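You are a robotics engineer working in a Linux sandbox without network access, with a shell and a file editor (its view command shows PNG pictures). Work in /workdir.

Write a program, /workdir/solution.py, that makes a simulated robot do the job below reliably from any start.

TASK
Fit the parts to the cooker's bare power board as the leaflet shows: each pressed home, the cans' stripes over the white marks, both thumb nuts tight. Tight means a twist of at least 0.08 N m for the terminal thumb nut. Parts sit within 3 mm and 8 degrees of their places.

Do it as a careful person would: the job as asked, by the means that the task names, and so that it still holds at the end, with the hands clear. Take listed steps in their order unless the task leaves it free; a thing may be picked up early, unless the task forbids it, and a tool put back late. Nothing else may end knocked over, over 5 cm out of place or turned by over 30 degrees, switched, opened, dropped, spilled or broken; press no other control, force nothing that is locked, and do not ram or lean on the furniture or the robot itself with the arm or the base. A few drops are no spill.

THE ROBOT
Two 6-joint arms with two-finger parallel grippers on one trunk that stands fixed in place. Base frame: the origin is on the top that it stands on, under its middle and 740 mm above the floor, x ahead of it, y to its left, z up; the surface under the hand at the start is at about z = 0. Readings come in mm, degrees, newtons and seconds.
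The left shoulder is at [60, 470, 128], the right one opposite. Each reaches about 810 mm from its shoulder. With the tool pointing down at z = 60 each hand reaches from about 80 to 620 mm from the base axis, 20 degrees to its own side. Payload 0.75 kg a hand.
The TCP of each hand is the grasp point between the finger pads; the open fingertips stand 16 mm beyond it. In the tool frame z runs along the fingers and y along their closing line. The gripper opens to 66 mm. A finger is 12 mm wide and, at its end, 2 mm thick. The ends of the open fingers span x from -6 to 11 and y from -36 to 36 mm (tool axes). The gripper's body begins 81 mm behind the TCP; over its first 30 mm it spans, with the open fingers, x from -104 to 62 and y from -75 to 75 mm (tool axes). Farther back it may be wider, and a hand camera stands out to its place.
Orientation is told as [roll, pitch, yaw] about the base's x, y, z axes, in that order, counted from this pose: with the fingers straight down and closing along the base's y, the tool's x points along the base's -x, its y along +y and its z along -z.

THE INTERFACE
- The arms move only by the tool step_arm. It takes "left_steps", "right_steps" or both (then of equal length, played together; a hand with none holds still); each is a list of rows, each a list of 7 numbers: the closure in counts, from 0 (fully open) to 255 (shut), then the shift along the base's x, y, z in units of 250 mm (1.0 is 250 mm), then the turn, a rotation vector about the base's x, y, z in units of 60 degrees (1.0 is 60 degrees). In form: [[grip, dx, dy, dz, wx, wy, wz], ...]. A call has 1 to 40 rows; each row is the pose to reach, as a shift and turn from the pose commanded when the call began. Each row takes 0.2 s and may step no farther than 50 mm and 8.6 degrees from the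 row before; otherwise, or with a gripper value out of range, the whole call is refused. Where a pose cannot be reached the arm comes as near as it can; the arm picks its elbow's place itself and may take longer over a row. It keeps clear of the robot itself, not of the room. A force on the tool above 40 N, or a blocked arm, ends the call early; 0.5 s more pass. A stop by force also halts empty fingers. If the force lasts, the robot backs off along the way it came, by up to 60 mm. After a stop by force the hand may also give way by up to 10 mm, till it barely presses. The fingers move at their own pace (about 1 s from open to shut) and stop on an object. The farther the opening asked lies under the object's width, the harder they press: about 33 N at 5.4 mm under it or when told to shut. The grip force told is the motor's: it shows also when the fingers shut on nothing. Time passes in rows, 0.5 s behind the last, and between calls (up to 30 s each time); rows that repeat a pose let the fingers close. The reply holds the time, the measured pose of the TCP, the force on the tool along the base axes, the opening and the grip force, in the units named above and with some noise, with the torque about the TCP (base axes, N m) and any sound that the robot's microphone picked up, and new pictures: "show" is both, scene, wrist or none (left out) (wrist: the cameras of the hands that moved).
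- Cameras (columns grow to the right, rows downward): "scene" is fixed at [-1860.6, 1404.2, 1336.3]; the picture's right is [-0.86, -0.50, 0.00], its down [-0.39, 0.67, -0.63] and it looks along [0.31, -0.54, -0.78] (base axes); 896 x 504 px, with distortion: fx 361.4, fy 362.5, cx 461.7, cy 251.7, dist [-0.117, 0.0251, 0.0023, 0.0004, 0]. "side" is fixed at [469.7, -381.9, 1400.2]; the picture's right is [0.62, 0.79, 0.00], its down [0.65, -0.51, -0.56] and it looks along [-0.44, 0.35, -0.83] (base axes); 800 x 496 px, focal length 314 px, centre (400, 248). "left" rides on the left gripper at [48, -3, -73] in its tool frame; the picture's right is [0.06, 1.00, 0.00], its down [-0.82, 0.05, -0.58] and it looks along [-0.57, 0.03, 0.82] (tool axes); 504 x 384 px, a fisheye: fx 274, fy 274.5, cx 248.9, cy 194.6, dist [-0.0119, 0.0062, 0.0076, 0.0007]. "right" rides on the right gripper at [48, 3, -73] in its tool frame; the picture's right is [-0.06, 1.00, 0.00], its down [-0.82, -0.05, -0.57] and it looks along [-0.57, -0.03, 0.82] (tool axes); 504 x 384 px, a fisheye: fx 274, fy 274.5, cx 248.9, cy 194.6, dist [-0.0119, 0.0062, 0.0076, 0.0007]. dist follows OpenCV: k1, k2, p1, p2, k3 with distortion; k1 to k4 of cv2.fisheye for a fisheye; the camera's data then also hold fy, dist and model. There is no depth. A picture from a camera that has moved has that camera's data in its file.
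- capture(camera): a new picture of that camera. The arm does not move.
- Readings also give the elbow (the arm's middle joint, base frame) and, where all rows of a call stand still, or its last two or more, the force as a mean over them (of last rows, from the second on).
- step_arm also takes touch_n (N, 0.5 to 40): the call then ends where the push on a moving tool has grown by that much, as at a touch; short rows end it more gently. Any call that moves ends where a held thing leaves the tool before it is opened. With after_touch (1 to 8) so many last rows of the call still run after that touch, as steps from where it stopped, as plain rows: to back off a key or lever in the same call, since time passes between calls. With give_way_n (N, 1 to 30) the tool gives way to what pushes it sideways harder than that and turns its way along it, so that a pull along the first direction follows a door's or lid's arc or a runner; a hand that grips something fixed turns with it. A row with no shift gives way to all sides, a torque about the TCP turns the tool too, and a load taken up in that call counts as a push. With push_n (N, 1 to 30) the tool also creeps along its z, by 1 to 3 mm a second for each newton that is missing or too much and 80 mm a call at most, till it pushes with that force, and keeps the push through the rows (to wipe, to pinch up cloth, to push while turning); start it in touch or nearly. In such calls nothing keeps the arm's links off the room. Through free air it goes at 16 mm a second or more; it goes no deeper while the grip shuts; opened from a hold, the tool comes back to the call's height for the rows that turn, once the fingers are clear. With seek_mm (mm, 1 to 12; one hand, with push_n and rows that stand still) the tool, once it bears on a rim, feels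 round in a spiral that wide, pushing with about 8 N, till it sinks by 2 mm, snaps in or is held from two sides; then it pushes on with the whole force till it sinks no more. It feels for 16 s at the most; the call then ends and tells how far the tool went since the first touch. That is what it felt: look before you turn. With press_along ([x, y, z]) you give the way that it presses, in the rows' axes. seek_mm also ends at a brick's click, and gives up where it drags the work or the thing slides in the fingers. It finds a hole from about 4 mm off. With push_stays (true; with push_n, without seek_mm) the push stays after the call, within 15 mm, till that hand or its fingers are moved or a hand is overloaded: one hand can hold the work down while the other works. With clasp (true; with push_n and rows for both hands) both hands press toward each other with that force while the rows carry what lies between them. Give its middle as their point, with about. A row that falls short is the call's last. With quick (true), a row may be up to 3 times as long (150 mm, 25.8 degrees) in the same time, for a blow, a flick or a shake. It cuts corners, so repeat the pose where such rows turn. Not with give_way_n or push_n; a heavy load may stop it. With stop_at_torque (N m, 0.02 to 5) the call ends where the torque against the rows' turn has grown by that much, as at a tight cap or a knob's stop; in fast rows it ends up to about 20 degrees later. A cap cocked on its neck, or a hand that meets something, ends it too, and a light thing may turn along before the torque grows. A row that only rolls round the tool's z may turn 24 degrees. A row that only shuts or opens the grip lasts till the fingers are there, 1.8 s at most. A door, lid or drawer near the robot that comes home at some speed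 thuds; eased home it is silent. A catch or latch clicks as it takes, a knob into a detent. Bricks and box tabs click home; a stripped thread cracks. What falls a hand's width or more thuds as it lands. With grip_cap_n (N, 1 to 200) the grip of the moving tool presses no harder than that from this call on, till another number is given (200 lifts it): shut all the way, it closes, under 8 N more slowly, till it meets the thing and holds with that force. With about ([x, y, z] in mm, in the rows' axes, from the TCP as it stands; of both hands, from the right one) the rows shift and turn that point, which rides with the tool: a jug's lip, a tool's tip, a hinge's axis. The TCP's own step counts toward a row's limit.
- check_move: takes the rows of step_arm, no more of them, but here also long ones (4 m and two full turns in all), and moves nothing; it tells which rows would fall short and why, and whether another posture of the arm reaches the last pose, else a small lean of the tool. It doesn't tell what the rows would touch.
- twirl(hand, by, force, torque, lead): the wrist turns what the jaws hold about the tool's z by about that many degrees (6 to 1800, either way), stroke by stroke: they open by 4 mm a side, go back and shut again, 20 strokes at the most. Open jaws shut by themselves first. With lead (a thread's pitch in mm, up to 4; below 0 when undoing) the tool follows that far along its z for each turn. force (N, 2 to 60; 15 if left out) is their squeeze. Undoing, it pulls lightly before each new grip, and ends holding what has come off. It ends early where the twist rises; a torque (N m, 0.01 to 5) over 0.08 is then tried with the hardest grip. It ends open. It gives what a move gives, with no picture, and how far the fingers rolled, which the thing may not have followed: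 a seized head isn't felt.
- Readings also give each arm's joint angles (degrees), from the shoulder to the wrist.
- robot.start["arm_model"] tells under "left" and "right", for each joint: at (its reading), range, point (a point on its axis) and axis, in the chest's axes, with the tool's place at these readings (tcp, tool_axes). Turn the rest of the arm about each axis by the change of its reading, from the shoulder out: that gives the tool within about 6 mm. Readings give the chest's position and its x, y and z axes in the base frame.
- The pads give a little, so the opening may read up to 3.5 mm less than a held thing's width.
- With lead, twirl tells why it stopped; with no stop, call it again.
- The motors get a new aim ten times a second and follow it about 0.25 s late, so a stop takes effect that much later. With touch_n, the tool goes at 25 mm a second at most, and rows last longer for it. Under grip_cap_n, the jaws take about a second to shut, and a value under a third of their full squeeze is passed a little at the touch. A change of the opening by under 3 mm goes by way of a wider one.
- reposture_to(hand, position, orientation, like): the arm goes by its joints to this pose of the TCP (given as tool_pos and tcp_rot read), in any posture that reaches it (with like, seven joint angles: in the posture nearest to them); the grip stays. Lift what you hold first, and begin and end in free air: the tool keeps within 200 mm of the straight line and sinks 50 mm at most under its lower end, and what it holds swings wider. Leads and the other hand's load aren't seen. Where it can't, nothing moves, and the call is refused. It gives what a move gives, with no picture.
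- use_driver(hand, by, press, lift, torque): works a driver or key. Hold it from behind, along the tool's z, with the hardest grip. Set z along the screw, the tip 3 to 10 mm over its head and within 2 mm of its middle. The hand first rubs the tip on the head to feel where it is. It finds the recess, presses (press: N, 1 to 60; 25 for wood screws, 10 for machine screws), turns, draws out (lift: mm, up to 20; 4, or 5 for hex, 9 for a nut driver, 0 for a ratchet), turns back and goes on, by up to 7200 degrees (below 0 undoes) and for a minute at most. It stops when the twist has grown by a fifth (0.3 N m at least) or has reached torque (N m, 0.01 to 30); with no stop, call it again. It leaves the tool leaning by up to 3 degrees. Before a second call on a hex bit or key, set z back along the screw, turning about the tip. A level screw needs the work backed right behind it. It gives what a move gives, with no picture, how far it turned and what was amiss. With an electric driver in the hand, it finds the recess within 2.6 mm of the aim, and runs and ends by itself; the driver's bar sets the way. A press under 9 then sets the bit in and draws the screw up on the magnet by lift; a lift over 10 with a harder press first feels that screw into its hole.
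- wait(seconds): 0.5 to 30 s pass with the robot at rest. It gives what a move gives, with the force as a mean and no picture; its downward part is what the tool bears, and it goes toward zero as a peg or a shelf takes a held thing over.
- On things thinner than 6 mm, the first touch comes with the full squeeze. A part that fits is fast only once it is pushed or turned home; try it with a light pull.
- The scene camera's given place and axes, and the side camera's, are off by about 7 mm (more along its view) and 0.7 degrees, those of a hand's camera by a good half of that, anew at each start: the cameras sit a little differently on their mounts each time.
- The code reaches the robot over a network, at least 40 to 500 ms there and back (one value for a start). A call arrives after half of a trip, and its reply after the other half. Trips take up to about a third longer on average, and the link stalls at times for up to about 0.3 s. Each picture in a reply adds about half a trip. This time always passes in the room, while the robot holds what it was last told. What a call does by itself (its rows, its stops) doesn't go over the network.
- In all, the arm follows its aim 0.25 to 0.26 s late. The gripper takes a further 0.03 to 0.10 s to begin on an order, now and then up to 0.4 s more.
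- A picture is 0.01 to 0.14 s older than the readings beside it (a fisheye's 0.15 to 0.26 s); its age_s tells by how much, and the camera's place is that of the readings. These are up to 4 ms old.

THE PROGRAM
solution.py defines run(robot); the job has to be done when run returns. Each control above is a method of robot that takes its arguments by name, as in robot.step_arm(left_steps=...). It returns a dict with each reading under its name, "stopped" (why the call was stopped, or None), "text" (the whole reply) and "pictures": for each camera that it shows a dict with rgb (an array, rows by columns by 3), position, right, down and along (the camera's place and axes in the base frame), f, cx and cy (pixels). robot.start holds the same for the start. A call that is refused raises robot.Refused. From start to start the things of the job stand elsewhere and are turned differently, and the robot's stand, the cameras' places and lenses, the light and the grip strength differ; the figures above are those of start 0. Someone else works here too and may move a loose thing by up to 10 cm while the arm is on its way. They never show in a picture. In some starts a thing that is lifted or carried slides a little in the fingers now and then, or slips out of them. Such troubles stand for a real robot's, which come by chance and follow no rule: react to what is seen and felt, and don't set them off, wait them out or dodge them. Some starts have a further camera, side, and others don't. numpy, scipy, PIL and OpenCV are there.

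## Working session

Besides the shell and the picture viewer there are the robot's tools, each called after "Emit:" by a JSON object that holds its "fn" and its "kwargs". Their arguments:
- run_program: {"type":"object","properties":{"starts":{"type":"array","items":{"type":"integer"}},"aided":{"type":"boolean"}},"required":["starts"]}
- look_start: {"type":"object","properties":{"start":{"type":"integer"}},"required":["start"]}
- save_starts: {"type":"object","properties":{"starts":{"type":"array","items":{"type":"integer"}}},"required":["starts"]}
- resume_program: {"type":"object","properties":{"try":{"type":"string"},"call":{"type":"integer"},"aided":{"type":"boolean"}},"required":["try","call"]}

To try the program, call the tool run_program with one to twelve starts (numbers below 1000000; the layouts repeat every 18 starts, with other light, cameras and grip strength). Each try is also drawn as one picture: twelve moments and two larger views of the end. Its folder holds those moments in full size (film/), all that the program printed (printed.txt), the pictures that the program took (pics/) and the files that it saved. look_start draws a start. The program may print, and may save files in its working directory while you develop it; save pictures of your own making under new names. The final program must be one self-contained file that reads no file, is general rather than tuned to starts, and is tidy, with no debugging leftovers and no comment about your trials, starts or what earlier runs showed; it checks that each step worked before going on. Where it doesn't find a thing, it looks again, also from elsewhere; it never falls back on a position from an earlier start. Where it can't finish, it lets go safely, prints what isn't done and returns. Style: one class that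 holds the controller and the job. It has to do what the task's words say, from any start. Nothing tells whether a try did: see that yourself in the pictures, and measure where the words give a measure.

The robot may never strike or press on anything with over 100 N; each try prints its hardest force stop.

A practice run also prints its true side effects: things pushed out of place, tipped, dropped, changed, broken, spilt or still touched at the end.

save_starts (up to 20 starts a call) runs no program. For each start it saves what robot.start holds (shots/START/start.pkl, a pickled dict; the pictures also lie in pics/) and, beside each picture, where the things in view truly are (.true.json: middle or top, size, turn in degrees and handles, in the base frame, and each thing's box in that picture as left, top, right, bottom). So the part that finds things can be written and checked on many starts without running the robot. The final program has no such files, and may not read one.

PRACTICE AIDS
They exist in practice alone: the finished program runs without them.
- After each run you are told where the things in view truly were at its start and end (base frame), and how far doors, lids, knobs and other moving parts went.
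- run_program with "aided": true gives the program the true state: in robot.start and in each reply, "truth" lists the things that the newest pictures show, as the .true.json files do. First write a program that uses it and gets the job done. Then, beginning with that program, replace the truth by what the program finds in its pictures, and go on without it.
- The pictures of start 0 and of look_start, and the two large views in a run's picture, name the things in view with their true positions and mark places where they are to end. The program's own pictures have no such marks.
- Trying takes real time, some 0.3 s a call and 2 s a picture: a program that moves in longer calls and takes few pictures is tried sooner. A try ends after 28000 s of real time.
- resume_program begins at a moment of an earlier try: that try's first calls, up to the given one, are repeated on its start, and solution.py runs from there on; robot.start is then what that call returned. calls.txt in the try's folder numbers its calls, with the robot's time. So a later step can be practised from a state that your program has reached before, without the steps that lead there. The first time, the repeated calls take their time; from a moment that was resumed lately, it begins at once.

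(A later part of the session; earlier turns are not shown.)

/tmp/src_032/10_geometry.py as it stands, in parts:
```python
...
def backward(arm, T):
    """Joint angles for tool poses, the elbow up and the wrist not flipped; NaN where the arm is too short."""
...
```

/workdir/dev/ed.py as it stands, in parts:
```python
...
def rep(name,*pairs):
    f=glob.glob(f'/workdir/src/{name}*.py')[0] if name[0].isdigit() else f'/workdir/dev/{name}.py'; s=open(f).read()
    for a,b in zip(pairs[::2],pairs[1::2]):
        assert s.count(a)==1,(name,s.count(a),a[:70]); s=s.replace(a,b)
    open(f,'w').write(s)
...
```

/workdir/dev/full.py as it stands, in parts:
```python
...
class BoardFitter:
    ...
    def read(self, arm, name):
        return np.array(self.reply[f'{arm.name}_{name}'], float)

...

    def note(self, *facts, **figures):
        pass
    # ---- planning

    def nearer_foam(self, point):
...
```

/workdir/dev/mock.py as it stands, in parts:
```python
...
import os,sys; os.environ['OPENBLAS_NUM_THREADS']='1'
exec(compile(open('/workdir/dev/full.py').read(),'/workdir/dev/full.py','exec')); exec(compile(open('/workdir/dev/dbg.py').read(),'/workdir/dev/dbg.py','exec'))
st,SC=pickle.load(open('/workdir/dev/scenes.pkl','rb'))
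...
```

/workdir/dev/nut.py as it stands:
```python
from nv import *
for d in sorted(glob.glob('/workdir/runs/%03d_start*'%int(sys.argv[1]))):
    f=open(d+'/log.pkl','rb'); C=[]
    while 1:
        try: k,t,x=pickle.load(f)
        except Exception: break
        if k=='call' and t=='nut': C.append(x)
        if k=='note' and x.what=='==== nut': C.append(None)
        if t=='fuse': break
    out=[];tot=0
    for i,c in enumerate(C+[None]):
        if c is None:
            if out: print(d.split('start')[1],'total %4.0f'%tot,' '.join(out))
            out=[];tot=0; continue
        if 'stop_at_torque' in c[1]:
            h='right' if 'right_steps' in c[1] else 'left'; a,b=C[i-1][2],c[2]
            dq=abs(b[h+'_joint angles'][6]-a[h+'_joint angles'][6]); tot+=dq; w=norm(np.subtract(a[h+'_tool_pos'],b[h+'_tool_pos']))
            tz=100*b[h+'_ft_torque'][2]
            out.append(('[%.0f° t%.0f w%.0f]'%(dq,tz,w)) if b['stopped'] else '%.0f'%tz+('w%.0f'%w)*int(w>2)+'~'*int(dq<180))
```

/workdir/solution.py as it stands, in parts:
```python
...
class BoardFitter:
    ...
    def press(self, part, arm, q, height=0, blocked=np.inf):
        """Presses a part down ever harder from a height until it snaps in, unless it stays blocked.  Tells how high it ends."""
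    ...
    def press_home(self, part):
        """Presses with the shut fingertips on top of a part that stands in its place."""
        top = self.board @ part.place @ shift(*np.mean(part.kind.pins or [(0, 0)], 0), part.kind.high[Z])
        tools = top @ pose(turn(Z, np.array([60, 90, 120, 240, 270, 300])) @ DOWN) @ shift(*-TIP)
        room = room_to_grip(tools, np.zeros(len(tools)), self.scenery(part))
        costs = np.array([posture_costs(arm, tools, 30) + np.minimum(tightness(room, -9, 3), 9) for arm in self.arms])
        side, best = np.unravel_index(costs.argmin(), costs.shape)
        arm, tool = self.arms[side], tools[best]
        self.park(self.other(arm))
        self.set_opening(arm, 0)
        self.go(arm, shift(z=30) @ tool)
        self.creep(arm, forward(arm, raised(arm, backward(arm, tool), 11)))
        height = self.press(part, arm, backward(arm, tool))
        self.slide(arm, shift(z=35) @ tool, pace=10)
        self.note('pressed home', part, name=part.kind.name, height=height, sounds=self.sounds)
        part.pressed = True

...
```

Emit:
{"fn": "run_program", "kwargs": {"starts": [103,107,108,111,105,104,110,109], "aided": true}}

```text
start 103: the program ran to its end; ended at 587 s after 263 calls; force stops 0; side effects: none; picture: runs/035_start103/film.png
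truly, at the start (base frame, mm): power transistor middle [128.0, -300.0, 29.0], turned -90.0 degrees; bridge rectifier middle [238.0, -240.0, 29.0], turned -90.0 degrees; finned heat sink middle [132.0, 280.0, 16.0], turned 39.0 degrees; black box capacitor middle [22.0, -296.0, 18.0], turned -3.0 degrees; blue box capacitor middle [324.0, 247.0, 14.0], turned 132.0 degrees; ring choke middle [382.0, -247.0, 7.0], turned -37.0 degrees; yellow box capacitor middle [402.0, -53.0, 7.0], turned -85.0 degrees; disc varistor middle [183.0, 175.0, 27.0], turned -90.0 degrees; brown can capacitor middle [337.0, -137.0, 20.0], turned -73.0 degrees; small transformer middle [225.0, 253.0, 12.0], turned -52.0 degrees; blue can capacitor middle [27.0, 205.0, 6.0], turned -111.0 degrees; blue can capacitor middle [321.0, -418.0, 6.0], turned -99.0 degrees; round buzzer middle [279.0, 212.0, 21.0], turned 159.0 degrees; spring clip middle [94.0, -85.0, 26.0], turned -90.0 degrees; spring clip middle [94.0, -135.0, 26.0], turned -90.0 degrees; terminal thumb nut middle [235.0, 135.0, 27.0], turned -111.0 degrees
truly, at the end (base frame, mm): bridge rectifier middle [238.0, -240.0, 29.0], turned -90.0 degrees; finned heat sink middle [132.0, 280.0, 16.0], turned 39.0 degrees; black box capacitor middle [22.0, -296.0, 18.0], turned -3.0 degrees; blue box capacitor middle [324.0, 247.0, 14.0], turned 132.0 degrees; ring choke middle [382.0, -247.0, 7.0], turned -37.0 degrees; yellow box capacitor middle [402.0, -53.0, 7.0], turned -85.0 degrees; disc varistor middle [183.0, 175.0, 27.0], turned -90.0 degrees; brown can capacitor middle [337.0, -137.0, 20.0], turned -73.0 degrees; small transformer middle [225.0, 253.0, 12.0], turned -52.0 degrees; blue can capacitor middle [27.0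, 205.0, 6.0], turned -111.0 degrees; round buzzer middle [279.0, 212.0, 21.0], turned 159.0 degrees; spring clip middle [94.0, -85.0, 26.0], turned -90.0 degrees; spring clip middle [94.0, -135.0, 26.0], turned -90.0 degrees; terminal thumb nut middle [169.0, -152.0, 62.0], turned -168.0 degrees; terminal thumb nut middle [221.0, -152.0, 62.0], turned -126.0 degrees; circuit board holder middle [213.0, -65.0, 38.0], turned -90.0 degrees
NOT FITTED []

start 107: the program ran to its end; ended at 648 s after 266 calls; force stops 0; side effects: none; picture: runs/035_start107/film.png
truly, at the start (base frame, mm): power transistor middle [178.0, -200.0, 29.0], turned -90.0 degrees; bridge rectifier middle [288.0, -140.0, 29.0], turned -90.0 degrees; finned heat sink middle [129.0, 245.0, 25.0], turned 89.0 degrees; black box capacitor middle [441.0, 45.0, 9.0], turned -69.0 degrees; blue box capacitor middle [195.0, 334.0, 19.0], turned 146.0 degrees; ring choke middle [384.0, -260.0, 19.0], turned 12.0 degrees; yellow box capacitor middle [199.0, -249.0, 20.0], turned -173.0 degrees; disc varistor middle [233.0, 275.0, 27.0], turned -90.0 degrees; brown can capacitor middle [467.0, -211.0, 8.0], turned -99.0 degrees; small transformer middle [489.0, 262.0, 8.0], turned 131.0 degrees; blue can capacitor middle [420.0, 205.0, 6.0], turned -153.0 degrees; blue can capacitor middle [297.0, -317.0, 6.0], turned -104.0 degrees; round buzzer middle [270.0, 365.0, 7.0], turned 108.0 degrees; spring clip middle [144.0, 15.0, 26.0], turned -90.0 degrees; spring clip middle [144.0, -35.0, 26.0], turned -90.0 degrees; terminal thumb nut middle [271.0, 286.0, 27.0], turned 102.0 degrees
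truly, at the end (base frame, mm): power transistor middle [178.0, -200.0, 29.0], turned -90.0 degrees; bridge rectifier middle [288.0, -140.0, 29.0], turned -90.0 degrees; finned heat sink middle [129.0, 245.0, 25.0], turned 89.0 degrees; black box capacitor middle [441.0, 45.0, 9.0], turned -69.0 degrees; blue box capacitor middle [195.0, 334.0, 19.0], turned 146.0 degrees; ring choke middle [384.0, -260.0, 19.0], turned 12.0 degrees; yellow box capacitor middle [199.0, -249.0, 20.0], turned -173.0 degrees; disc varistor middle [233.0, 275.0, 27.0], turned -90.0 degrees; brown can capacitor middle [467.0, -211.0, 8.0], turned -99.0 degrees; small transformer middle [489.0, 262.0, 8.0], turned 131.0 degrees; blue can capacitor middle [420.0, 205.0, 6.0], turned -153.0 degrees; round buzzer middle [270.0, 365.0, 7.0], turned 108.0 degrees; spring clip middle [144.0, 15.0, 26.0], turned -90.0 degrees; spring clip middle [144.0, -35.0, 26.0], turned -90.0 degrees; terminal thumb nut middle [218.0, -52.0, 62.0], turned 146.0 degrees; terminal thumb nut middle [270.0, -52.0, 62.0], turned 21.0 degrees
NOT FITTED []

start 108: the program ran to its end; ended at 667 s after 289 calls; force stops 0; side effects: none; picture: runs/035_start108/film.png
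truly, at the start (base frame, mm): power transistor middle [178.0, -250.0, 29.0], turned -90.0 degrees; bridge rectifier middle [288.0, -190.0, 29.0], turned -90.0 degrees; finned heat sink middle [161.0, 297.0, 20.0], turned -141.0 degrees; black box capacitor middle [373.0, -355.0, 9.0], turned -104.0 degrees; blue box capacitor middle [120.0, 218.0, 19.0], turned -24.0 degrees; ring choke middle [282.0, -327.0, 13.0], turned 90.0 degrees; yellow box capacitor middle [130.0, -331.0, 13.0], turned 115.0 degrees; disc varistor middle [233.0, 225.0, 27.0], turned -90.0 degrees; brown can capacitor middle [444.0, 7.0, 8.0], turned 1.0 degrees; small transformer middle [104.0, 85.0, 12.0], turned -95.0 degrees; blue can capacitor middle [216.0, -149.0, 18.0], turned 112.0 degrees; blue can capacitor middle [230.0, -338.0, 6.0], turned -101.0 degrees; round buzzer middle [437.0, -121.0, 7.0], turned -75.0 degrees; spring clip middle [144.0, -35.0, 26.0], turned -90.0 degrees; spring clip middle [144.0, -85.0, 26.0], turned -90.0 degrees; terminal thumb nut middle [225.0, 191.0, 27.0], turned -56.0 degrees
truly, at the end (base frame, mm): bridge rectifier middle [288.0, -190.0, 29.0], turned -90.0 degrees; finned heat sink middle [161.0, 297.0, 20.0], turned -141.0 degrees; black box capacitor middle [373.0, -355.0, 9.0], turned -104.0 degrees; blue box capacitor middle [120.0, 218.0, 19.0], turned -24.0 degrees; ring choke middle [282.0, -327.0, 13.0], turned 90.0 degrees; disc varistor middle [233.0, 225.0, 27.0], turned -90.0 degrees; brown can capacitor middle [444.0, 7.0, 8.0], turned 1.0 degrees; small transformer middle [104.0, 85.0, 12.0], turned -95.0 degrees; blue can capacitor middle [216.0, -149.0, 18.0], turned 112.0 degrees; round buzzer middle [437.0, -121.0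, 7.0], turned -75.0 degrees; spring clip middle [144.0, -35.0, 26.0], turned -90.0 degrees; spring clip middle [144.0, -85.0, 26.0], turned -90.0 degrees; terminal thumb nut middle [219.0, -102.0, 62.0], turned -89.0 degrees; terminal thumb nut middle [271.0, -102.0, 62.0], turned 38.0 degrees; circuit board holder middle [263.0, -15.0, 38.0], turned -90.0 degrees; circuit job board middle [258.0, -15.0, 16.0], turned -90.0 degrees
Setback: the right hand missed the nut.
NOT FITTED []

start 111: the program ran to its end; ended at 573 s after 229 calls; force stops 0; side effects: none; picture: runs/035_start111/film.png
truly, at the start (base frame, mm): power transistor middle [128.0, -200.0, 29.0], turned -90.0 degrees; bridge rectifier middle [238.0, -140.0, 29.0], turned -90.0 degrees; finned heat sink middle [208.0, 343.0, 21.0], turned 53.0 degrees; black box capacitor middle [306.0, -37.0, 24.0], turned 91.0 degrees; blue box capacitor middle [284.0, 321.0, 19.0], turned 179.0 degrees; ring choke middle [390.0, -49.0, 7.0], turned -116.0 degrees; yellow box capacitor middle [314.0, -320.0, 7.0], turned -161.0 degrees; disc varistor middle [183.0, 275.0, 27.0], turned -90.0 degrees; brown can capacitor middle [378.0, -139.0, 8.0], turned -142.0 degrees; small transformer middle [341.0, 178.0, 24.0], turned 91.0 degrees; blue can capacitor middle [294.0, 169.0, 18.0], turned -179.0 degrees; round buzzer middle [371.0, 142.0, 7.0], turned 179.0 degrees; spring clip middle [94.0, 15.0, 26.0], turned -90.0 degrees; spring clip middle [94.0, -35.0, 26.0], turned -90.0 degrees; terminal thumb nut middle [192.0, 232.0, 27.0], turned 82.0 degrees; terminal thumb nut middle [293.0, -218.0, 27.0], turned -115.0 degrees
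truly, at the end (base frame, mm): bridge rectifier middle [238.0, -140.0, 29.0], turned -90.0 degrees; finned heat sink middle [206.0, 344.0, 21.0], turned 53.0 degrees; black box capacitor middle [307.0, -37.0, 24.0], turned 90.0 degrees; blue box capacitor middle [284.0, 321.0, 19.0], turned 179.0 degrees; ring choke middle [390.0, -49.0, 7.0], turned -116.0 degrees; yellow box capacitor middle [314.0, -320.0, 7.0], turned -161.0 degrees; disc varistor middle [183.0, 275.0, 27.0], turned -90.0 degrees; brown can capacitor middle [378.0, -139.0, 8.0], turned -142.0 degrees; small transformer middle [341.0, 178.0, 24.0], turned 91.0 degrees; blue can capacitor middle [52.0, -169.0, 6.0], turned -18.0 degrees; spring clip middle [94.0, 15.0, 26.0], turned -90.0 degrees; spring clip middle [94.0, -35.0, 26.0], turned -90.0 degrees; terminal thumb nut middle [220.0, -52.0, 62.0], turned -17.0 degrees; terminal thumb nut middle [168.0, -52.0, 62.0], turned 81.0 degrees; circuit board holder middle [212.0, 35.0, 38.0], turned -90.0 degrees; circuit job board middle [208.0, 35.0, 16.0], turned -90.0 degrees
NOT FITTED []

start 105: the program ran to its end; ended at 520 s after 229 calls; force stops 0; side effects: none; picture: runs/035_start105/film.png
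truly, at the start (base frame, mm): power transistor middle [178.0, -250.0, 29.0], turned -90.0 degrees; bridge rectifier middle [288.0, -190.0, 29.0], turned -90.0 degrees; finned heat sink middle [105.0, 152.0, 20.0], turned 176.0 degrees; black box capacitor middle [422.0, 23.0, 9.0], turned -75.0 degrees; blue box capacitor middle [426.0, 68.0, 7.0], turned -177.0 degrees; ring choke middle [175.0, -337.0, 7.0], turned -42.0 degrees; yellow box capacitor middle [289.0, -359.0, 7.0], turned 164.0 degrees; disc varistor middle [233.0, 225.0, 27.0], turned -90.0 degrees; brown can capacitor middle [72.0, -255.0, 8.0], turned 124.0 degrees; small transformer middle [84.0, 236.0, 12.0], turned 57.0 degrees; blue can capacitor middle [428.0, 103.0, 6.0], turned -77.0 degrees; blue can capacitor middle [371.0, -296.0, 18.0], turned -42.0 degrees; round buzzer middle [342.0, 277.0, 21.0], turned 8.0 degrees; spring clip middle [144.0, -35.0, 26.0], turned -90.0 degrees; spring clip middle [144.0, -85.0, 26.0], turned -90.0 degrees; terminal thumb nut middle [241.0, 193.0, 27.0], turned -67.0 degrees
truly, at the end (base frame, mm): power transistor middle [178.0, -250.0, 29.0], turned -90.0 degrees; bridge rectifier middle [288.0, -190.0, 29.0], turned -90.0 degrees; finned heat sink middle [105.0, 152.0, 20.0], turned 176.0 degrees; black box capacitor middle [422.0, 23.0, 9.0], turned -75.0 degrees; blue box capacitor middle [426.0, 68.0, 7.0], turned -177.0 degrees; disc varistor middle [233.0, 225.0, 27.0], turned -90.0 degrees; brown can capacitor middle [72.0, -255.0, 8.0], turned 124.0 degrees; small transformer middle [84.0, 236.0, 12.0], turned 57.0 degrees; blue can capacitor middle [428.0, 103.0, 6.0], turned -77.0 degrees; round buzzer middle [342.0, 277.0,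 21.0], turned 8.0 degrees; spring clip middle [144.0, -35.0, 26.0], turned -90.0 degrees; spring clip middle [144.0, -85.0, 26.0], turned -90.0 degrees; terminal thumb nut middle [271.0, -102.0, 62.0], turned -114.0 degrees; terminal thumb nut middle [219.0, -102.0, 62.0], turned 24.0 degrees; circuit board holder middle [263.0, -15.0, 38.0], turned -90.0 degrees; circuit job board middle [258.0, -15.0, 16.0], turned -90.0 degrees
NOT FITTED []

start 104: the program ran to its end; ended at 622 s after 252 calls; force stops 0; side effects: none; picture: runs/035_start104/film.png
truly, at the start (base frame, mm): power transistor middle [128.0, -250.0, 29.0], turned -90.0 degrees; bridge rectifier middle [238.0, -190.0, 29.0], turned -90.0 degrees; finned heat sink middle [364.0, 54.0, 20.0], turned -39.0 degrees; black box capacitor middle [267.0, -366.0, 9.0], turned 125.0 degrees; blue box capacitor middle [388.0, -35.0, 7.0], turned -151.0 degrees; ring choke middle [409.0, -312.0, 7.0], turned -151.0 degrees; yellow box capacitor middle [187.0, -310.0, 19.0], turned 18.0 degrees; disc varistor middle [183.0, 225.0, 27.0], turned -90.0 degrees; brown can capacitor middle [270.0, -294.0, 24.0], turned -9.0 degrees; small transformer middle [203.0, 307.0, 12.0], turned -73.0 degrees; blue can capacitor middle [269.0, 309.0, 6.0], turned -31.0 degrees; blue can capacitor middle [371.0, -142.0, 6.0], turned -89.0 degrees; spring clip middle [94.0, -35.0, 26.0], turned -90.0 degrees; spring clip middle [94.0, -85.0, 26.0], turned -90.0 degrees; terminal thumb nut middle [279.0, 210.0, 27.0], turned 151.0 degrees; terminal thumb nut middle [299.0, -274.0, 27.0], turned 116.0 degrees
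truly, at the end (base frame, mm): power transistor middle [128.0, -250.0, 29.0], turned -90.0 degrees; bridge rectifier middle [238.0, -190.0, 29.0], turned -90.0 degrees; finned heat sink middle [364.0, 54.0, 20.0], turned -39.0 degrees; blue box capacitor middle [388.0, -35.0, 7.0], turned -151.0 degrees; ring choke middle [409.0, -312.0, 7.0], turned -151.0 degrees; disc varistor middle [183.0, 225.0, 27.0], turned -90.0 degrees; small transformer middle [203.0, 307.0, 12.0], turned -73.0 degrees; blue can capacitor middle [269.0, 309.0, 6.0], turned -31.0 degrees; blue can capacitor middle [371.0, -142.0, 6.0], turned -89.0 degrees; spring clip middle [94.0, -35.0, 26.0], turned -90.0 degrees; spring clip middle [94.0, -85.0, 26.0], turned -90.0 degrees; terminal thumb nut middle [220.0, -102.0, 62.0], turned 83.0 degrees; terminal thumb nut middle [168.0, -102.0, 62.0], turned -25.0 degrees; circuit board holder middle [212.0, -15.0, 38.0], turned -90.0 degrees; circuit job board middle [208.0, -15.0, 16.0], turned -90.0 degrees; power board leaflet middle [531.0, 11.0, 133.0], turned -90.0 degrees
NOT FITTED []

start 110: the program ran to its end; ended at 599 s after 243 calls; force stops 0; side effects: none; picture: runs/035_start110/film.png
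truly, at the start (base frame, mm): power transistor middle [178.0, -200.0, 29.0], turned -90.0 degrees; bridge rectifier middle [288.0, -140.0, 29.0], turned -90.0 degrees; finned heat sink middle [432.0, 129.0, 22.0], turned -69.0 degrees; black box capacitor middle [299.0, -306.0, 9.0], turned -175.0 degrees; blue box capacitor middle [134.0, 234.0, 19.0], turned 90.0 degrees; ring choke middle [392.0, 28.0, 19.0], turned -120.0 degrees; yellow box capacitor middle [392.0, -157.0, 19.0], turned -155.0 degrees; disc varistor middle [233.0, 275.0, 27.0], turned -90.0 degrees; brown can capacitor middle [242.0, -290.0, 8.0], turned -72.0 degrees; small transformer middle [77.0, 271.0, 12.0], turned -131.0 degrees; blue can capacitor middle [108.0, 164.0, 6.0], turned -4.0 degrees; blue can capacitor middle [111.0, -265.0, 6.0], turned -164.0 degrees; round buzzer middle [164.0, 353.0, 7.0], turned 117.0 degrees; spring clip middle [144.0, 15.0, 26.0], turned -90.0 degrees; spring clip middle [144.0, -35.0, 26.0], turned -90.0 degrees; terminal thumb nut middle [219.0, 242.0, 27.0], turned -8.0 degrees
truly, at the end (base frame, mm): power transistor middle [178.0, -200.0, 29.0], turned -90.0 degrees; bridge rectifier middle [288.0, -140.0, 29.0], turned -90.0 degrees; finned heat sink middle [432.0, 129.0, 22.0], turned -69.0 degrees; black box capacitor middle [299.0, -306.0, 9.0], turned -175.0 degrees; blue box capacitor middle [134.0, 234.0, 19.0], turned 90.0 degrees; ring choke middle [392.0, 28.0, 19.0], turned -120.0 degrees; yellow box capacitor middle [392.0, -157.0, 19.0], turned -155.0 degrees; disc varistor middle [233.0, 275.0, 27.0], turned -90.0 degrees; brown can capacitor middle [242.0, -290.0, 8.0], turned -72.0 degrees; small transformer middle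 [77.0, 271.0, 12.0], turned -131.0 degrees; blue can capacitor middle [108.0, 164.0, 6.0], turned -4.0 degrees; blue can capacitor middle [110.0, -265.0, 6.0], turned 16.0 degrees; round buzzer middle [164.0, 353.0, 7.0], turned 117.0 degrees; spring clip middle [144.0, 15.0, 26.0], turned -90.0 degrees; spring clip middle [144.0, -35.0, 26.0], turned -90.0 degrees; terminal thumb nut middle [219.0, -52.0, 62.0], turned 52.0 degrees
NOT FITTED []

start 109: the program ran to its end; ended at 585 s after 257 calls; force stops 0; side effects: none; picture: runs/035_start109/film.png
truly, at the start (base frame, mm): power transistor middle [128.0, -200.0, 29.0], turned -90.0 degrees; bridge rectifier middle [238.0, -140.0, 29.0], turned -90.0 degrees; finned heat sink middle [51.0, 334.0, 16.0], turned -143.0 degrees; black box capacitor middle [360.0, -265.0, 13.0], turned 88.0 degrees; blue box capacitor middle [326.0, 171.0, 19.0], turned -155.0 degrees; ring choke middle [75.0, -301.0, 7.0], turned 73.0 degrees; yellow box capacitor middle [400.0, -34.0, 7.0], turned -122.0 degrees; disc varistor middle [183.0, 275.0, 27.0], turned -90.0 degrees; blue can capacitor middle [155.0, 318.0, 18.0], turned -176.0 degrees; blue can capacitor middle [320.0, -255.0, 18.0], turned 151.0 degrees; round buzzer middle [395.0, 162.0, 7.0], turned -98.0 degrees; terminal thumb nut middle [288.0, 227.0, 27.0], turned -13.0 degrees; terminal thumb nut middle [164.0, -200.0, 27.0], turned 63.0 degrees; power board leaflet middle [523.0, 91.0, 133.0], turned -90.0 degrees; circuit board holder middle [213.0, 35.0, 38.0], turned -90.0 degrees; circuit job board middle [208.0, 35.0, 16.0], turned -90.0 degrees
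truly, at the end (base frame, mm): bridge rectifier middle [238.0, -140.0, 29.0], turned -90.0 degrees; finned heat sink middle [51.0, 334.0, 16.0], turned -143.0 degrees; blue box capacitor middle [326.0, 171.0, 19.0], turned -155.0 degrees; yellow box capacitor middle [400.0, -34.0, 7.0], turned -122.0 degrees; disc varistor middle [183.0, 275.0, 27.0], turned -90.0 degrees; small transformer middle [20.0, 221.0, 12.0], turned -1.0 degrees; blue can capacitor middle [155.0, 318.0, 18.0], turned -176.0 degrees; blue can capacitor middle [320.0, -255.0, 18.0], turned 151.0 degrees; spring clip middle [94.0, 15.0, 26.0], turned -90.0 degrees; spring clip middle [94.0, -35.0, 26.0], turned -90.0 degrees; terminal thumb nut middle [220.0, -52.0, 62.0], turned 158.0 degrees; terminal thumb nut middle [168.0, -52.0, 62.0], turned -32.0 degrees; circuit board holder middle [213.0, 35.0, 38.0], turned -90.0 degrees; circuit job board middle [208.0, 35.0, 16.0], turned -90.0 degrees; power board leaflet middle [523.0, 91.0, 133.0], turned -90.0 degrees
NOT FITTED []
```

```bash
cd /workdir/dev; timeout 250 python3 nut.py 35 | sed 's/w[0-9]*~//g; s/~//g' | cut -c1-200; grep -h "sits\|crack" ../runs/035_start*/log.txt | cut -c1-60 | awk '{printf "%s %s %s | ", $4,$5,$6}'; echo; grep -h stroke ../runs/035_start*/log.txt | sed 's/.*off=\[\([^]]*\)\].*/\1/' | python3 -c "
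import sys,numpy as np
A=np.array([[float(v) for v in l.split()] for l in sys.stdin]); print(len(A),A.mean(0),A.std(0),A.min(0),A.max(0))"
```

```text
103 total 2281 4 4 1 8 5 1 -1 1 2 1 12 0 5 [43° t-14 w2] [29° t-3 w1] [30° t-9 w1]
103 total 2279 7 1 14 5 11 0 -2 -1 15 0 5 5 7 [27° t-6 w1] [35° t-4 w2] [37° t2 w2]
104 total 2229 10 4 5 8 1 11 1 4 7 0 9 5 9 [38° t-13 w1] [10° t-8 w0] [2° t0 w1]
104 total 2303 4 15 7 5 9 6 8 10 15 12 9 8 4 [72° t-2 w2] [25° t-5 w2] [27° t3 w1]
105 total 2221 -2 2 -1 1 2 0 6 2 3 7 6 2 6 [16° t-5 w1] [13° t-10 w1] [13° t-12 w1]
105 total 2235 2 -3 -2 0 0 -2 0 6 2 1 1 4 12 [18° t3 w1] [18° t5 w1] [18° t1 w1]
107 total 2190 7 7 7 -1 11 5 -1 5 7 10 5 1 [148° t-11 w5] [16° t-9 w1] [16° t-14 w0]
107 total 2238 7 8 5 3 8 5 5 6 7 5 7 3 10 [48° t-20 w2] [6° t-22 w0] [5° t-20 w0]
108 total 2188 6 13 8 8 2 -1 0 4 1 11 1 11 12 [5° t-11 w0] [2° t-3 w0] [1° t-5 w0]
108 total 2393 5 0 3 7 3 1 8 4 2 7 5 4 18 [42° t1 w2] 6 [1° t3 w0] [1° t1 w0] [2° t-4 w1]
109 total 2276 9 6 4 8 5 3 4 5 6 3 7 3 5 [60° t-10 w2] [16° t-16 w1] [20° t-9 w1]
109 total 2219 10 1 9 1 6 6 7 4 2 6 5 -3 10 [37° t-2 w2] [2° t-9 w0] [1° t-10 w0]
110 total 2192 6 8 5 8 5 2 9 8 2 5 9 2 [151° t0 w6] [14° t-4 w1] [14° t-7 w1]
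110 total 2308 7 2 8 2 -1 6 4 0 6 -1 1 -1 14 [38° t2 w2] [2° t-5 w0] [89° t0 w3]
111 total 2197 -2 -1 1 0 3 2 3 4 1 4 1 1 [151° t-2 w6] [15° t-11 w1] [17° t-4 w1]
111 total 2193 3 4 12 1 2 0 0 0 0 -2 -2 2 [148° t-12 w6] [15° t-6 w1] [15° t-6 w1]
d[0.0 -0.1 -0.1] | d[-0.0 0.2 -0.2] | d[0.1 0.0 -0.1] | d[-0.1 -0.1 0.1] | d[0.2 -0.1 -0.2] | d[-0.0 -0.0 -0.0] | d[-0.3 0.2 0.0] | d[0.2 -0.0 0.3] | d[-0.1 0.1 -0.2] | d[-0.1 0.1 -0.1] | d[-0.2 -0.1 -0.1] | d[0.1 -0.2 0.0] | d[-0.1 0.0 -0.1] | d[0.1 -0.1 -0.3] | d[-0.3 0.3 -0.3] | d[0.0 0.3 -0.0] | 
254 [0.29566929 0.22952756 0.14055118] [0.55118068 0.45171826 0.40173013] [-0.9 -1.3 -1.4] [2.1 1.5 1.2]
```

```bash
cd /workdir/dev; cat > build.py <<'EOF'
import glob,sys,re
src=''.join(open(f).read() for f in sorted(glob.glob('/workdir/src/[0-9]*.py')))
open('/workdir/dev/full.py','w').write(src)
if len(sys.argv)>1:
    if sys.argv[1]!='final': src+='\n\n'+''.join(open(f'/workdir/dev/{n}.py').read()+'\n' for n in ['dbg']+sys.argv[1:])
    else:
        src=src.replace('\n    def note(self, *facts, **figures):\n        pass\n','')
        src=re.sub(r'(?m)^ *self\.note\(.*\n','',src)
        assert 'note(' not in src; compile(src,'solution.py','exec')
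    open('/workdir/solution.py','w').write(src)
EOF
python3 build.py final; cat > lint.py <<'EOF'
import ast,re,collections,builtins
s=open('/workdir/solution.py').read(); t=ast.parse(s)
words=collections.Counter(re.findall(r'\w+',s))
top=set(dir(builtins))
for n in ast.walk(t):
    if isinstance(n,ast.FunctionDef):
        if words[n.name]<2 and n.name!='__init__': print('unused def',n.name)
        st={x.id for x in ast.walk(n) if isinstance(x,ast.Name) and isinstance(x.ctx,ast.Store)}|{a.arg for a in n.args.args}
        ld={x.id for x in ast.walk(n) if isinstance(x,ast.Name) and isinstance(x.ctx,ast.Load)}
        if st-ld-{'_','self'}: print('unused local',n.name,st-ld-{'_','self'})
for n in t.body:
    for x in ast.walk(n) if isinstance(n,(ast.Assign,ast.Import,ast.ImportFrom)) else ():
        nm=x.id if isinstance(x,ast.Name) and isinstance(x.ctx,ast.Store) else (x.asname or x.name) if isinstance(x,ast.alias) else None
        if nm: top.add(nm)
        if nm and words[nm]<2: print('unused global',nm)
    if isinstance(n,(ast.FunctionDef,ast.ClassDef)): top.add(n.name)
for n in [m for c in t.body for m in (c.body if isinstance(c,ast.ClassDef) else [c]) if isinstance(m,ast.FunctionDef)]:
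    st={x.id for x in ast.walk(n) if isinstance(x,ast.Name) and isinstance(x.ctx,ast.Store)}|{x.arg for x in ast.walk(n) if isinstance(x,ast.arg)}|{x.name for x in ast.walk(n) if isinstance(x,(ast.FunctionDef,ast.ExceptHandler))}
    ld={x.id for x in ast.walk(n) if isinstance(x,ast.Name) and isinstance(x.ctx,ast.Load)}
    if ld-st-top: print('UNDEFINED',n.name,ld-st-top)
print(len(s.splitlines()),'lines; longest',max(map(len,s.splitlines())), 'open(' in s, 'truth' in s)
EOF
python3 lint.py; grep -n "#" ../solution.py | grep -v -- "----" | cut -c1-190
```

```text
unused def wrap
unused local press_home {'height'}
2194 lines; longest 141 False False
205:# Each paint's colour in full light, its darkest and brightest shade, and the most white that it mirrors.
361:# Cross-sections of a finger in the tool's frame: z, x from and to, and y from and to, counted from its pad.
366:# The hand's body as boxes, each from its lowest to its highest corner.
617:# The shares of a part's outline that have to show for it to be recognised, and to be taken as still there.
930:# Ways in which a part may have slid between the pads; the first is none.
1056:# Turns of the first three joints that take the hand up, or away from the trunk.
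1058:# A nut's pitch, the twist that counts as tight, the turn of one stroke, and where the nut lies between the pads.
1060:# How pins that miss their holes are tried next: shifted along the line of sight, shifted across it, or turned.
1646:            # For leverage: a low grip, far from the foam, that closes along the plank or, the next time, across it.
1976:        # The heat sink comes down a little way off the parts that it is to stand against.
1993:                # The height at which the pins met the board tells how far along the line of sight the part is held.
2090:            # A round part that has only one pin in its hole stands a little to one side; a nut that is not home stands high.
2122:        # The buzzer is so squat that it may have snapped in while leaning; a press levels it.
```

```bash
cd /workdir/src; cat 58_plan.py
```

```text
    # ---- planning

    def nearer_foam(self, point):
        return min(apply(self.plank, [(x, 0, FOAM_Z) for x in FOAM_X]), key=lambda middle: norm(middle - point))

    def wedged(self, part):
        """Whether a part's pins stand in the foam where no holes are made for them."""
        kind = part.kind
        pins = apply(part.pose, [(x, y, -PIN / 2) for x, y in kind.pins or [(0, 0)]])
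        rests = norm(apply(self.plank, np.reshape(kind.rests, (-1, 3))) - middle_of(kind, part.pose))
        return bool(kind.pins) and in_foam(part.pose) and (rests > 12).all() and distances(pins, plank_blocks(self.plank)[1:3]).min() < 3

    def room_to_pick(self, part, tools, openings):
        """The room for the hand at a part; where the part seems to be sunk in its ground, the ground lies that much lower."""
        points = apply(part.pose, part.kind.points[part.kind.points[:, Z] >= 0])
        sunk = min(-distances(points, self.scenery(*self.parts)).min(), (self.ground(points) - points)[:, Z].max())
        return room_to_grip(shift(z=max(sunk, 0)) @ tools, openings, self.scenery(part))

    def cramped(self, part, grasp):
        return self.room_to_pick(part, part.pose @ grasp.pose[None], np.array([grasp.width + 5]))[0] < 0

    def room_to_fit(self, part, tools, openings):
        """The room for the hand at a part's place; at a clip's, a finger reaches between the fins of the heat sink."""
        return room_to_grip(tools, openings, self.scenery(*(self.parts if part.kind.name == 'clip' else [part])))

    def pick_costs(self, arm, part, grasps):
        """The cost of picking a part up where it lies with each grasp."""
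        tools = part.pose @ grasps.pose
        costs = np.where(tilt_of(tools) < 65, posture_costs(arm, tools, 35) + (tilt_of(tools) / 30) ** 2, np.inf)
        fit = np.isfinite(costs)
        costs[fit] += 3 * tightness(self.room_to_pick(part, tools[fit], grasps.width[fit] + 5), -4, 2.5)
        costs += grasps.cost + norm(apply(grasps.pose, [PAD])[:, 0] - part.kind.middle) / 12
        if part.stuck:
            # For leverage: a low grip, far from the foam, that closes along the plank or, the next time, across it.
            pads = apply(tools, [PAD])[:, 0] - self.nearer_foam(part.pose[:3, 3])
            along = tools[:, :3, Y] @ self.plank[:3, len(part.failures) % 2]
            leverage = 2 * norm(pads[:, :2]) - 4 * pads[:, Z] - tilt_of(tools) + 100 * part.kind.round * along ** 2
            return costs + leverage.max() - leverage + abs(backward(arm, tools)[:, 5]) / 8
        for failed in part.failures:
            costs += 5 * ((grasps.pose[:, :3, :3] * failed[:3, :3]).sum((1, 2)) > 2.8)
            costs += 5 * (norm(apply(grasps.pose - failed, [PAD])[:, 0]) < 3)
        return costs

    def places(self, part):
        """All poses in which a part is rightly fitted."""
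        step = 30 if part.kind.name == 'nut' else 180 if part.kind.either_way else 360
        return self.board @ part.place @ pose(turn(Z, np.arange(0, 360, step)))

    def fitting_costs(self, arm, part, grasps):
        """For each of a part's places, the cost of fitting it there with each grasp."""
        kind = part.kind
        places = self.places(part)
        tools = (places[:, None] @ grasps.pose).reshape(-1, 4, 4)
        costs = np.where(tilt_of(tools) < 65, posture_costs(arm, tools, 30) + (tilt_of(tools) / 18) ** 2.6, np.inf)
        fit, widths = np.isfinite(costs), np.tile(grasps.width, len(places))
        costs[fit] += tightness(self.room_to_fit(part, tools[fit], widths[fit] + 3), -1.5, 2.5)
        camera_outside = np.maximum(tools[:, :2, X] @ (places[0] - self.board)[:2, 3], 0)
        pads = apply(grasps.pose, [PAD])[:, 0]
        may_topple = (grasps.pose[:, :2, Y] @ unit(np.ptp(kind.pins or [(0.0, 0.0)], axis=0))) ** 2
        pinches_legs = (kind.name == 'clip') & ((abs(grasps.pose[:, Y, Y]) < 0.9) | (pads[:, Z] < 10.5))
        hides_stripe = kind.striped * np.clip(grasps.pose[:, X, X] + 0.7, 0, 0.7)
        return ((costs + camera_outside / 60).reshape(len(places), -1) + np.where(pinches_legs, np.inf, 3 * may_topple)
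                + 25 * hides_stripe + norm(pads[:, :2]) / 3 + abs(pads[:, Z] - 0.7 * kind.high[Z]) / 20)

    def plan(self, part, holds):
        """The cheapest chain of arms and grasps from one of the holds (arm, grasps) to the part's place."""
        grasps, chains = grasps_of(part.kind), []
        finals = {arm.name: self.fitting_costs(arm, part, grasps).min(0) for arm in self.arms}
        for passes, (arm, firsts) in product(range(3), holds):
            if not len(firsts) or chains and chains[0].cost < firsts.cost.min() + passes * HAND_OVER_COST:
                continue
            arms = [arm, self.other(arm), arm][:passes + 1]
            if passes == 0:
                stages, costs = [firsts], firsts.cost + self.fitting_costs(arm, part, firsts).min(0)
            else:
                count = 90 if passes == 1 else 30
                stages = [cheapest(firsts, firsts.cost, count), cheapest(grasps, finals[arms[-1].name], count)]
                stages[1:1] = [grasps[grasps.square]] * (passes - 1)
                costs = stages[0].cost
                for givers, takers in zip(stages, stages[1:]):
                    costs = costs[..., None] + hand_over_costs(givers, takers) + takers.cost
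            for _ in range(6 if costs.size else 0):
                best = np.unravel_index(costs.argmin(), costs.shape)
                chain = Record(cost=costs[best], arms=arms, grasps=[stage[i] for stage, i in zip(stages, best)])
                if np.isfinite(chain.cost) and all(len(self.meetings(giver, inverse(a.pose) @ b.pose))
                                                   for giver, a, b in zip(arms, chain.grasps, chain.grasps[1:])):
                    chains = sorted(chains + [chain], key=lambda chain: chain.cost)
                    break
                costs[best] = np.inf
        return chains[0] if chains else None

    def meetings(self, giver, between):
        """Poses of a tool, the best first, at which the other tool can take the given pose in its frame."""
        taker, tools = self.other(giver), MEETINGS[MEETINGS[:, Z, Z] < 0.3]
        for arm, offset in ((giver, np.eye(4)), (taker, between), (giver, shift(z=-40)), (taker, between @ shift(z=-60))):
            tools = tools[within_limits(backward(arm, tools @ offset), 10)]
        postures, costs = [backward(giver, tools), backward(taker, tools @ between)], 0
        for arm, q in zip((giver, taker), postures):
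            along = forward(arm, q)[:, :3, Z]
            costs += (q[:, 3] / 50) ** 2 + (q[:, 5] / 150) ** 4 + ((q[:, 4] - 60) / 45) ** 2 + np.maximum(q[:, 2] - 120, 0) / 15
            costs += 4 * np.maximum(along[:, Y] * arm.side, 0) + 3 * np.maximum(along[:, Z], 0)
        costs += (tools @ between @ taker.mount)[:, Z, Z]
        forearms = [apply(links(arm, q)[2], np.outer((0, 100, 200, 300), EYE[X])) for arm, q in zip((giver, taker), postures)]
        apart = norm(forearms[0][:, None] - forearms[1][:, :, None]).min((1, 2)) > 170
        tools, blocks = tools[apart][np.argsort(costs[apart])[:40]], self.scenery()
        room = clearance(np.array([tools, tools @ between, tools @ between @ shift(z=-60)]), hand_shape(66), blocks)
        return tools[room.min(0) > 20]
```

```bash
cd /workdir/dev; grep -n -A3 "^def wrap" ../src/*.py; cat > /tmp/e.py <<'EOF'
from ed import *
import re
f='/workdir/src/10_geometry.py'; s=open(f).read()
s2=re.sub(r'def wrap\(.*\n(    .*\n)+\n\n','',s); assert s2!=s; open(f,'w').write(s2)
rep('60', "        height = self.press(part, arm, backward(arm, tool))\n", "        self.press(part, arm, backward(arm, tool))\n", "name=part.kind.name, height=height, ", "name=part.kind.name, ")
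EOF
PYTHONPATH=. python3 /tmp/e.py; python3 build.py final; python3 lint.py; cp -r ../src /tmp/src_036; cp ../solution.py /tmp/final_036.py; tail -62 ../solution.py | head -20; cd ..; python3 -c "import solution; print('ok')"
```

```text
../src/10_geometry.py:61:def wrap(degrees):
../src/10_geometry.py-62-    return (degrees + 180) % 360 - 180
../src/10_geometry.py-63-
../src/10_geometry.py-64-
2190 lines; longest 141 False False

    def fit(self, part):
        """Fits one part, trying again after setbacks.  Tells whether it sits right."""
        self.sounds, deadline = '', self.reply['clock'] + 1200
        for _ in range(16):
            step = self.secure if part.fitted else self.advance
            if not self.attempt(step, part):
                self.attempt(self.back_off)
            elif step == self.secure:
                break
            if self.reply['clock'] > deadline and not part.fast:
                break
        return part.fitted

    def attempt(self, step, *arguments):
        """Takes a step.  Tells whether it went through without a setback."""
        try:
            step(*arguments)
        except Exception as setback:
            print(f'Setback: {setback}.')
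ok
```

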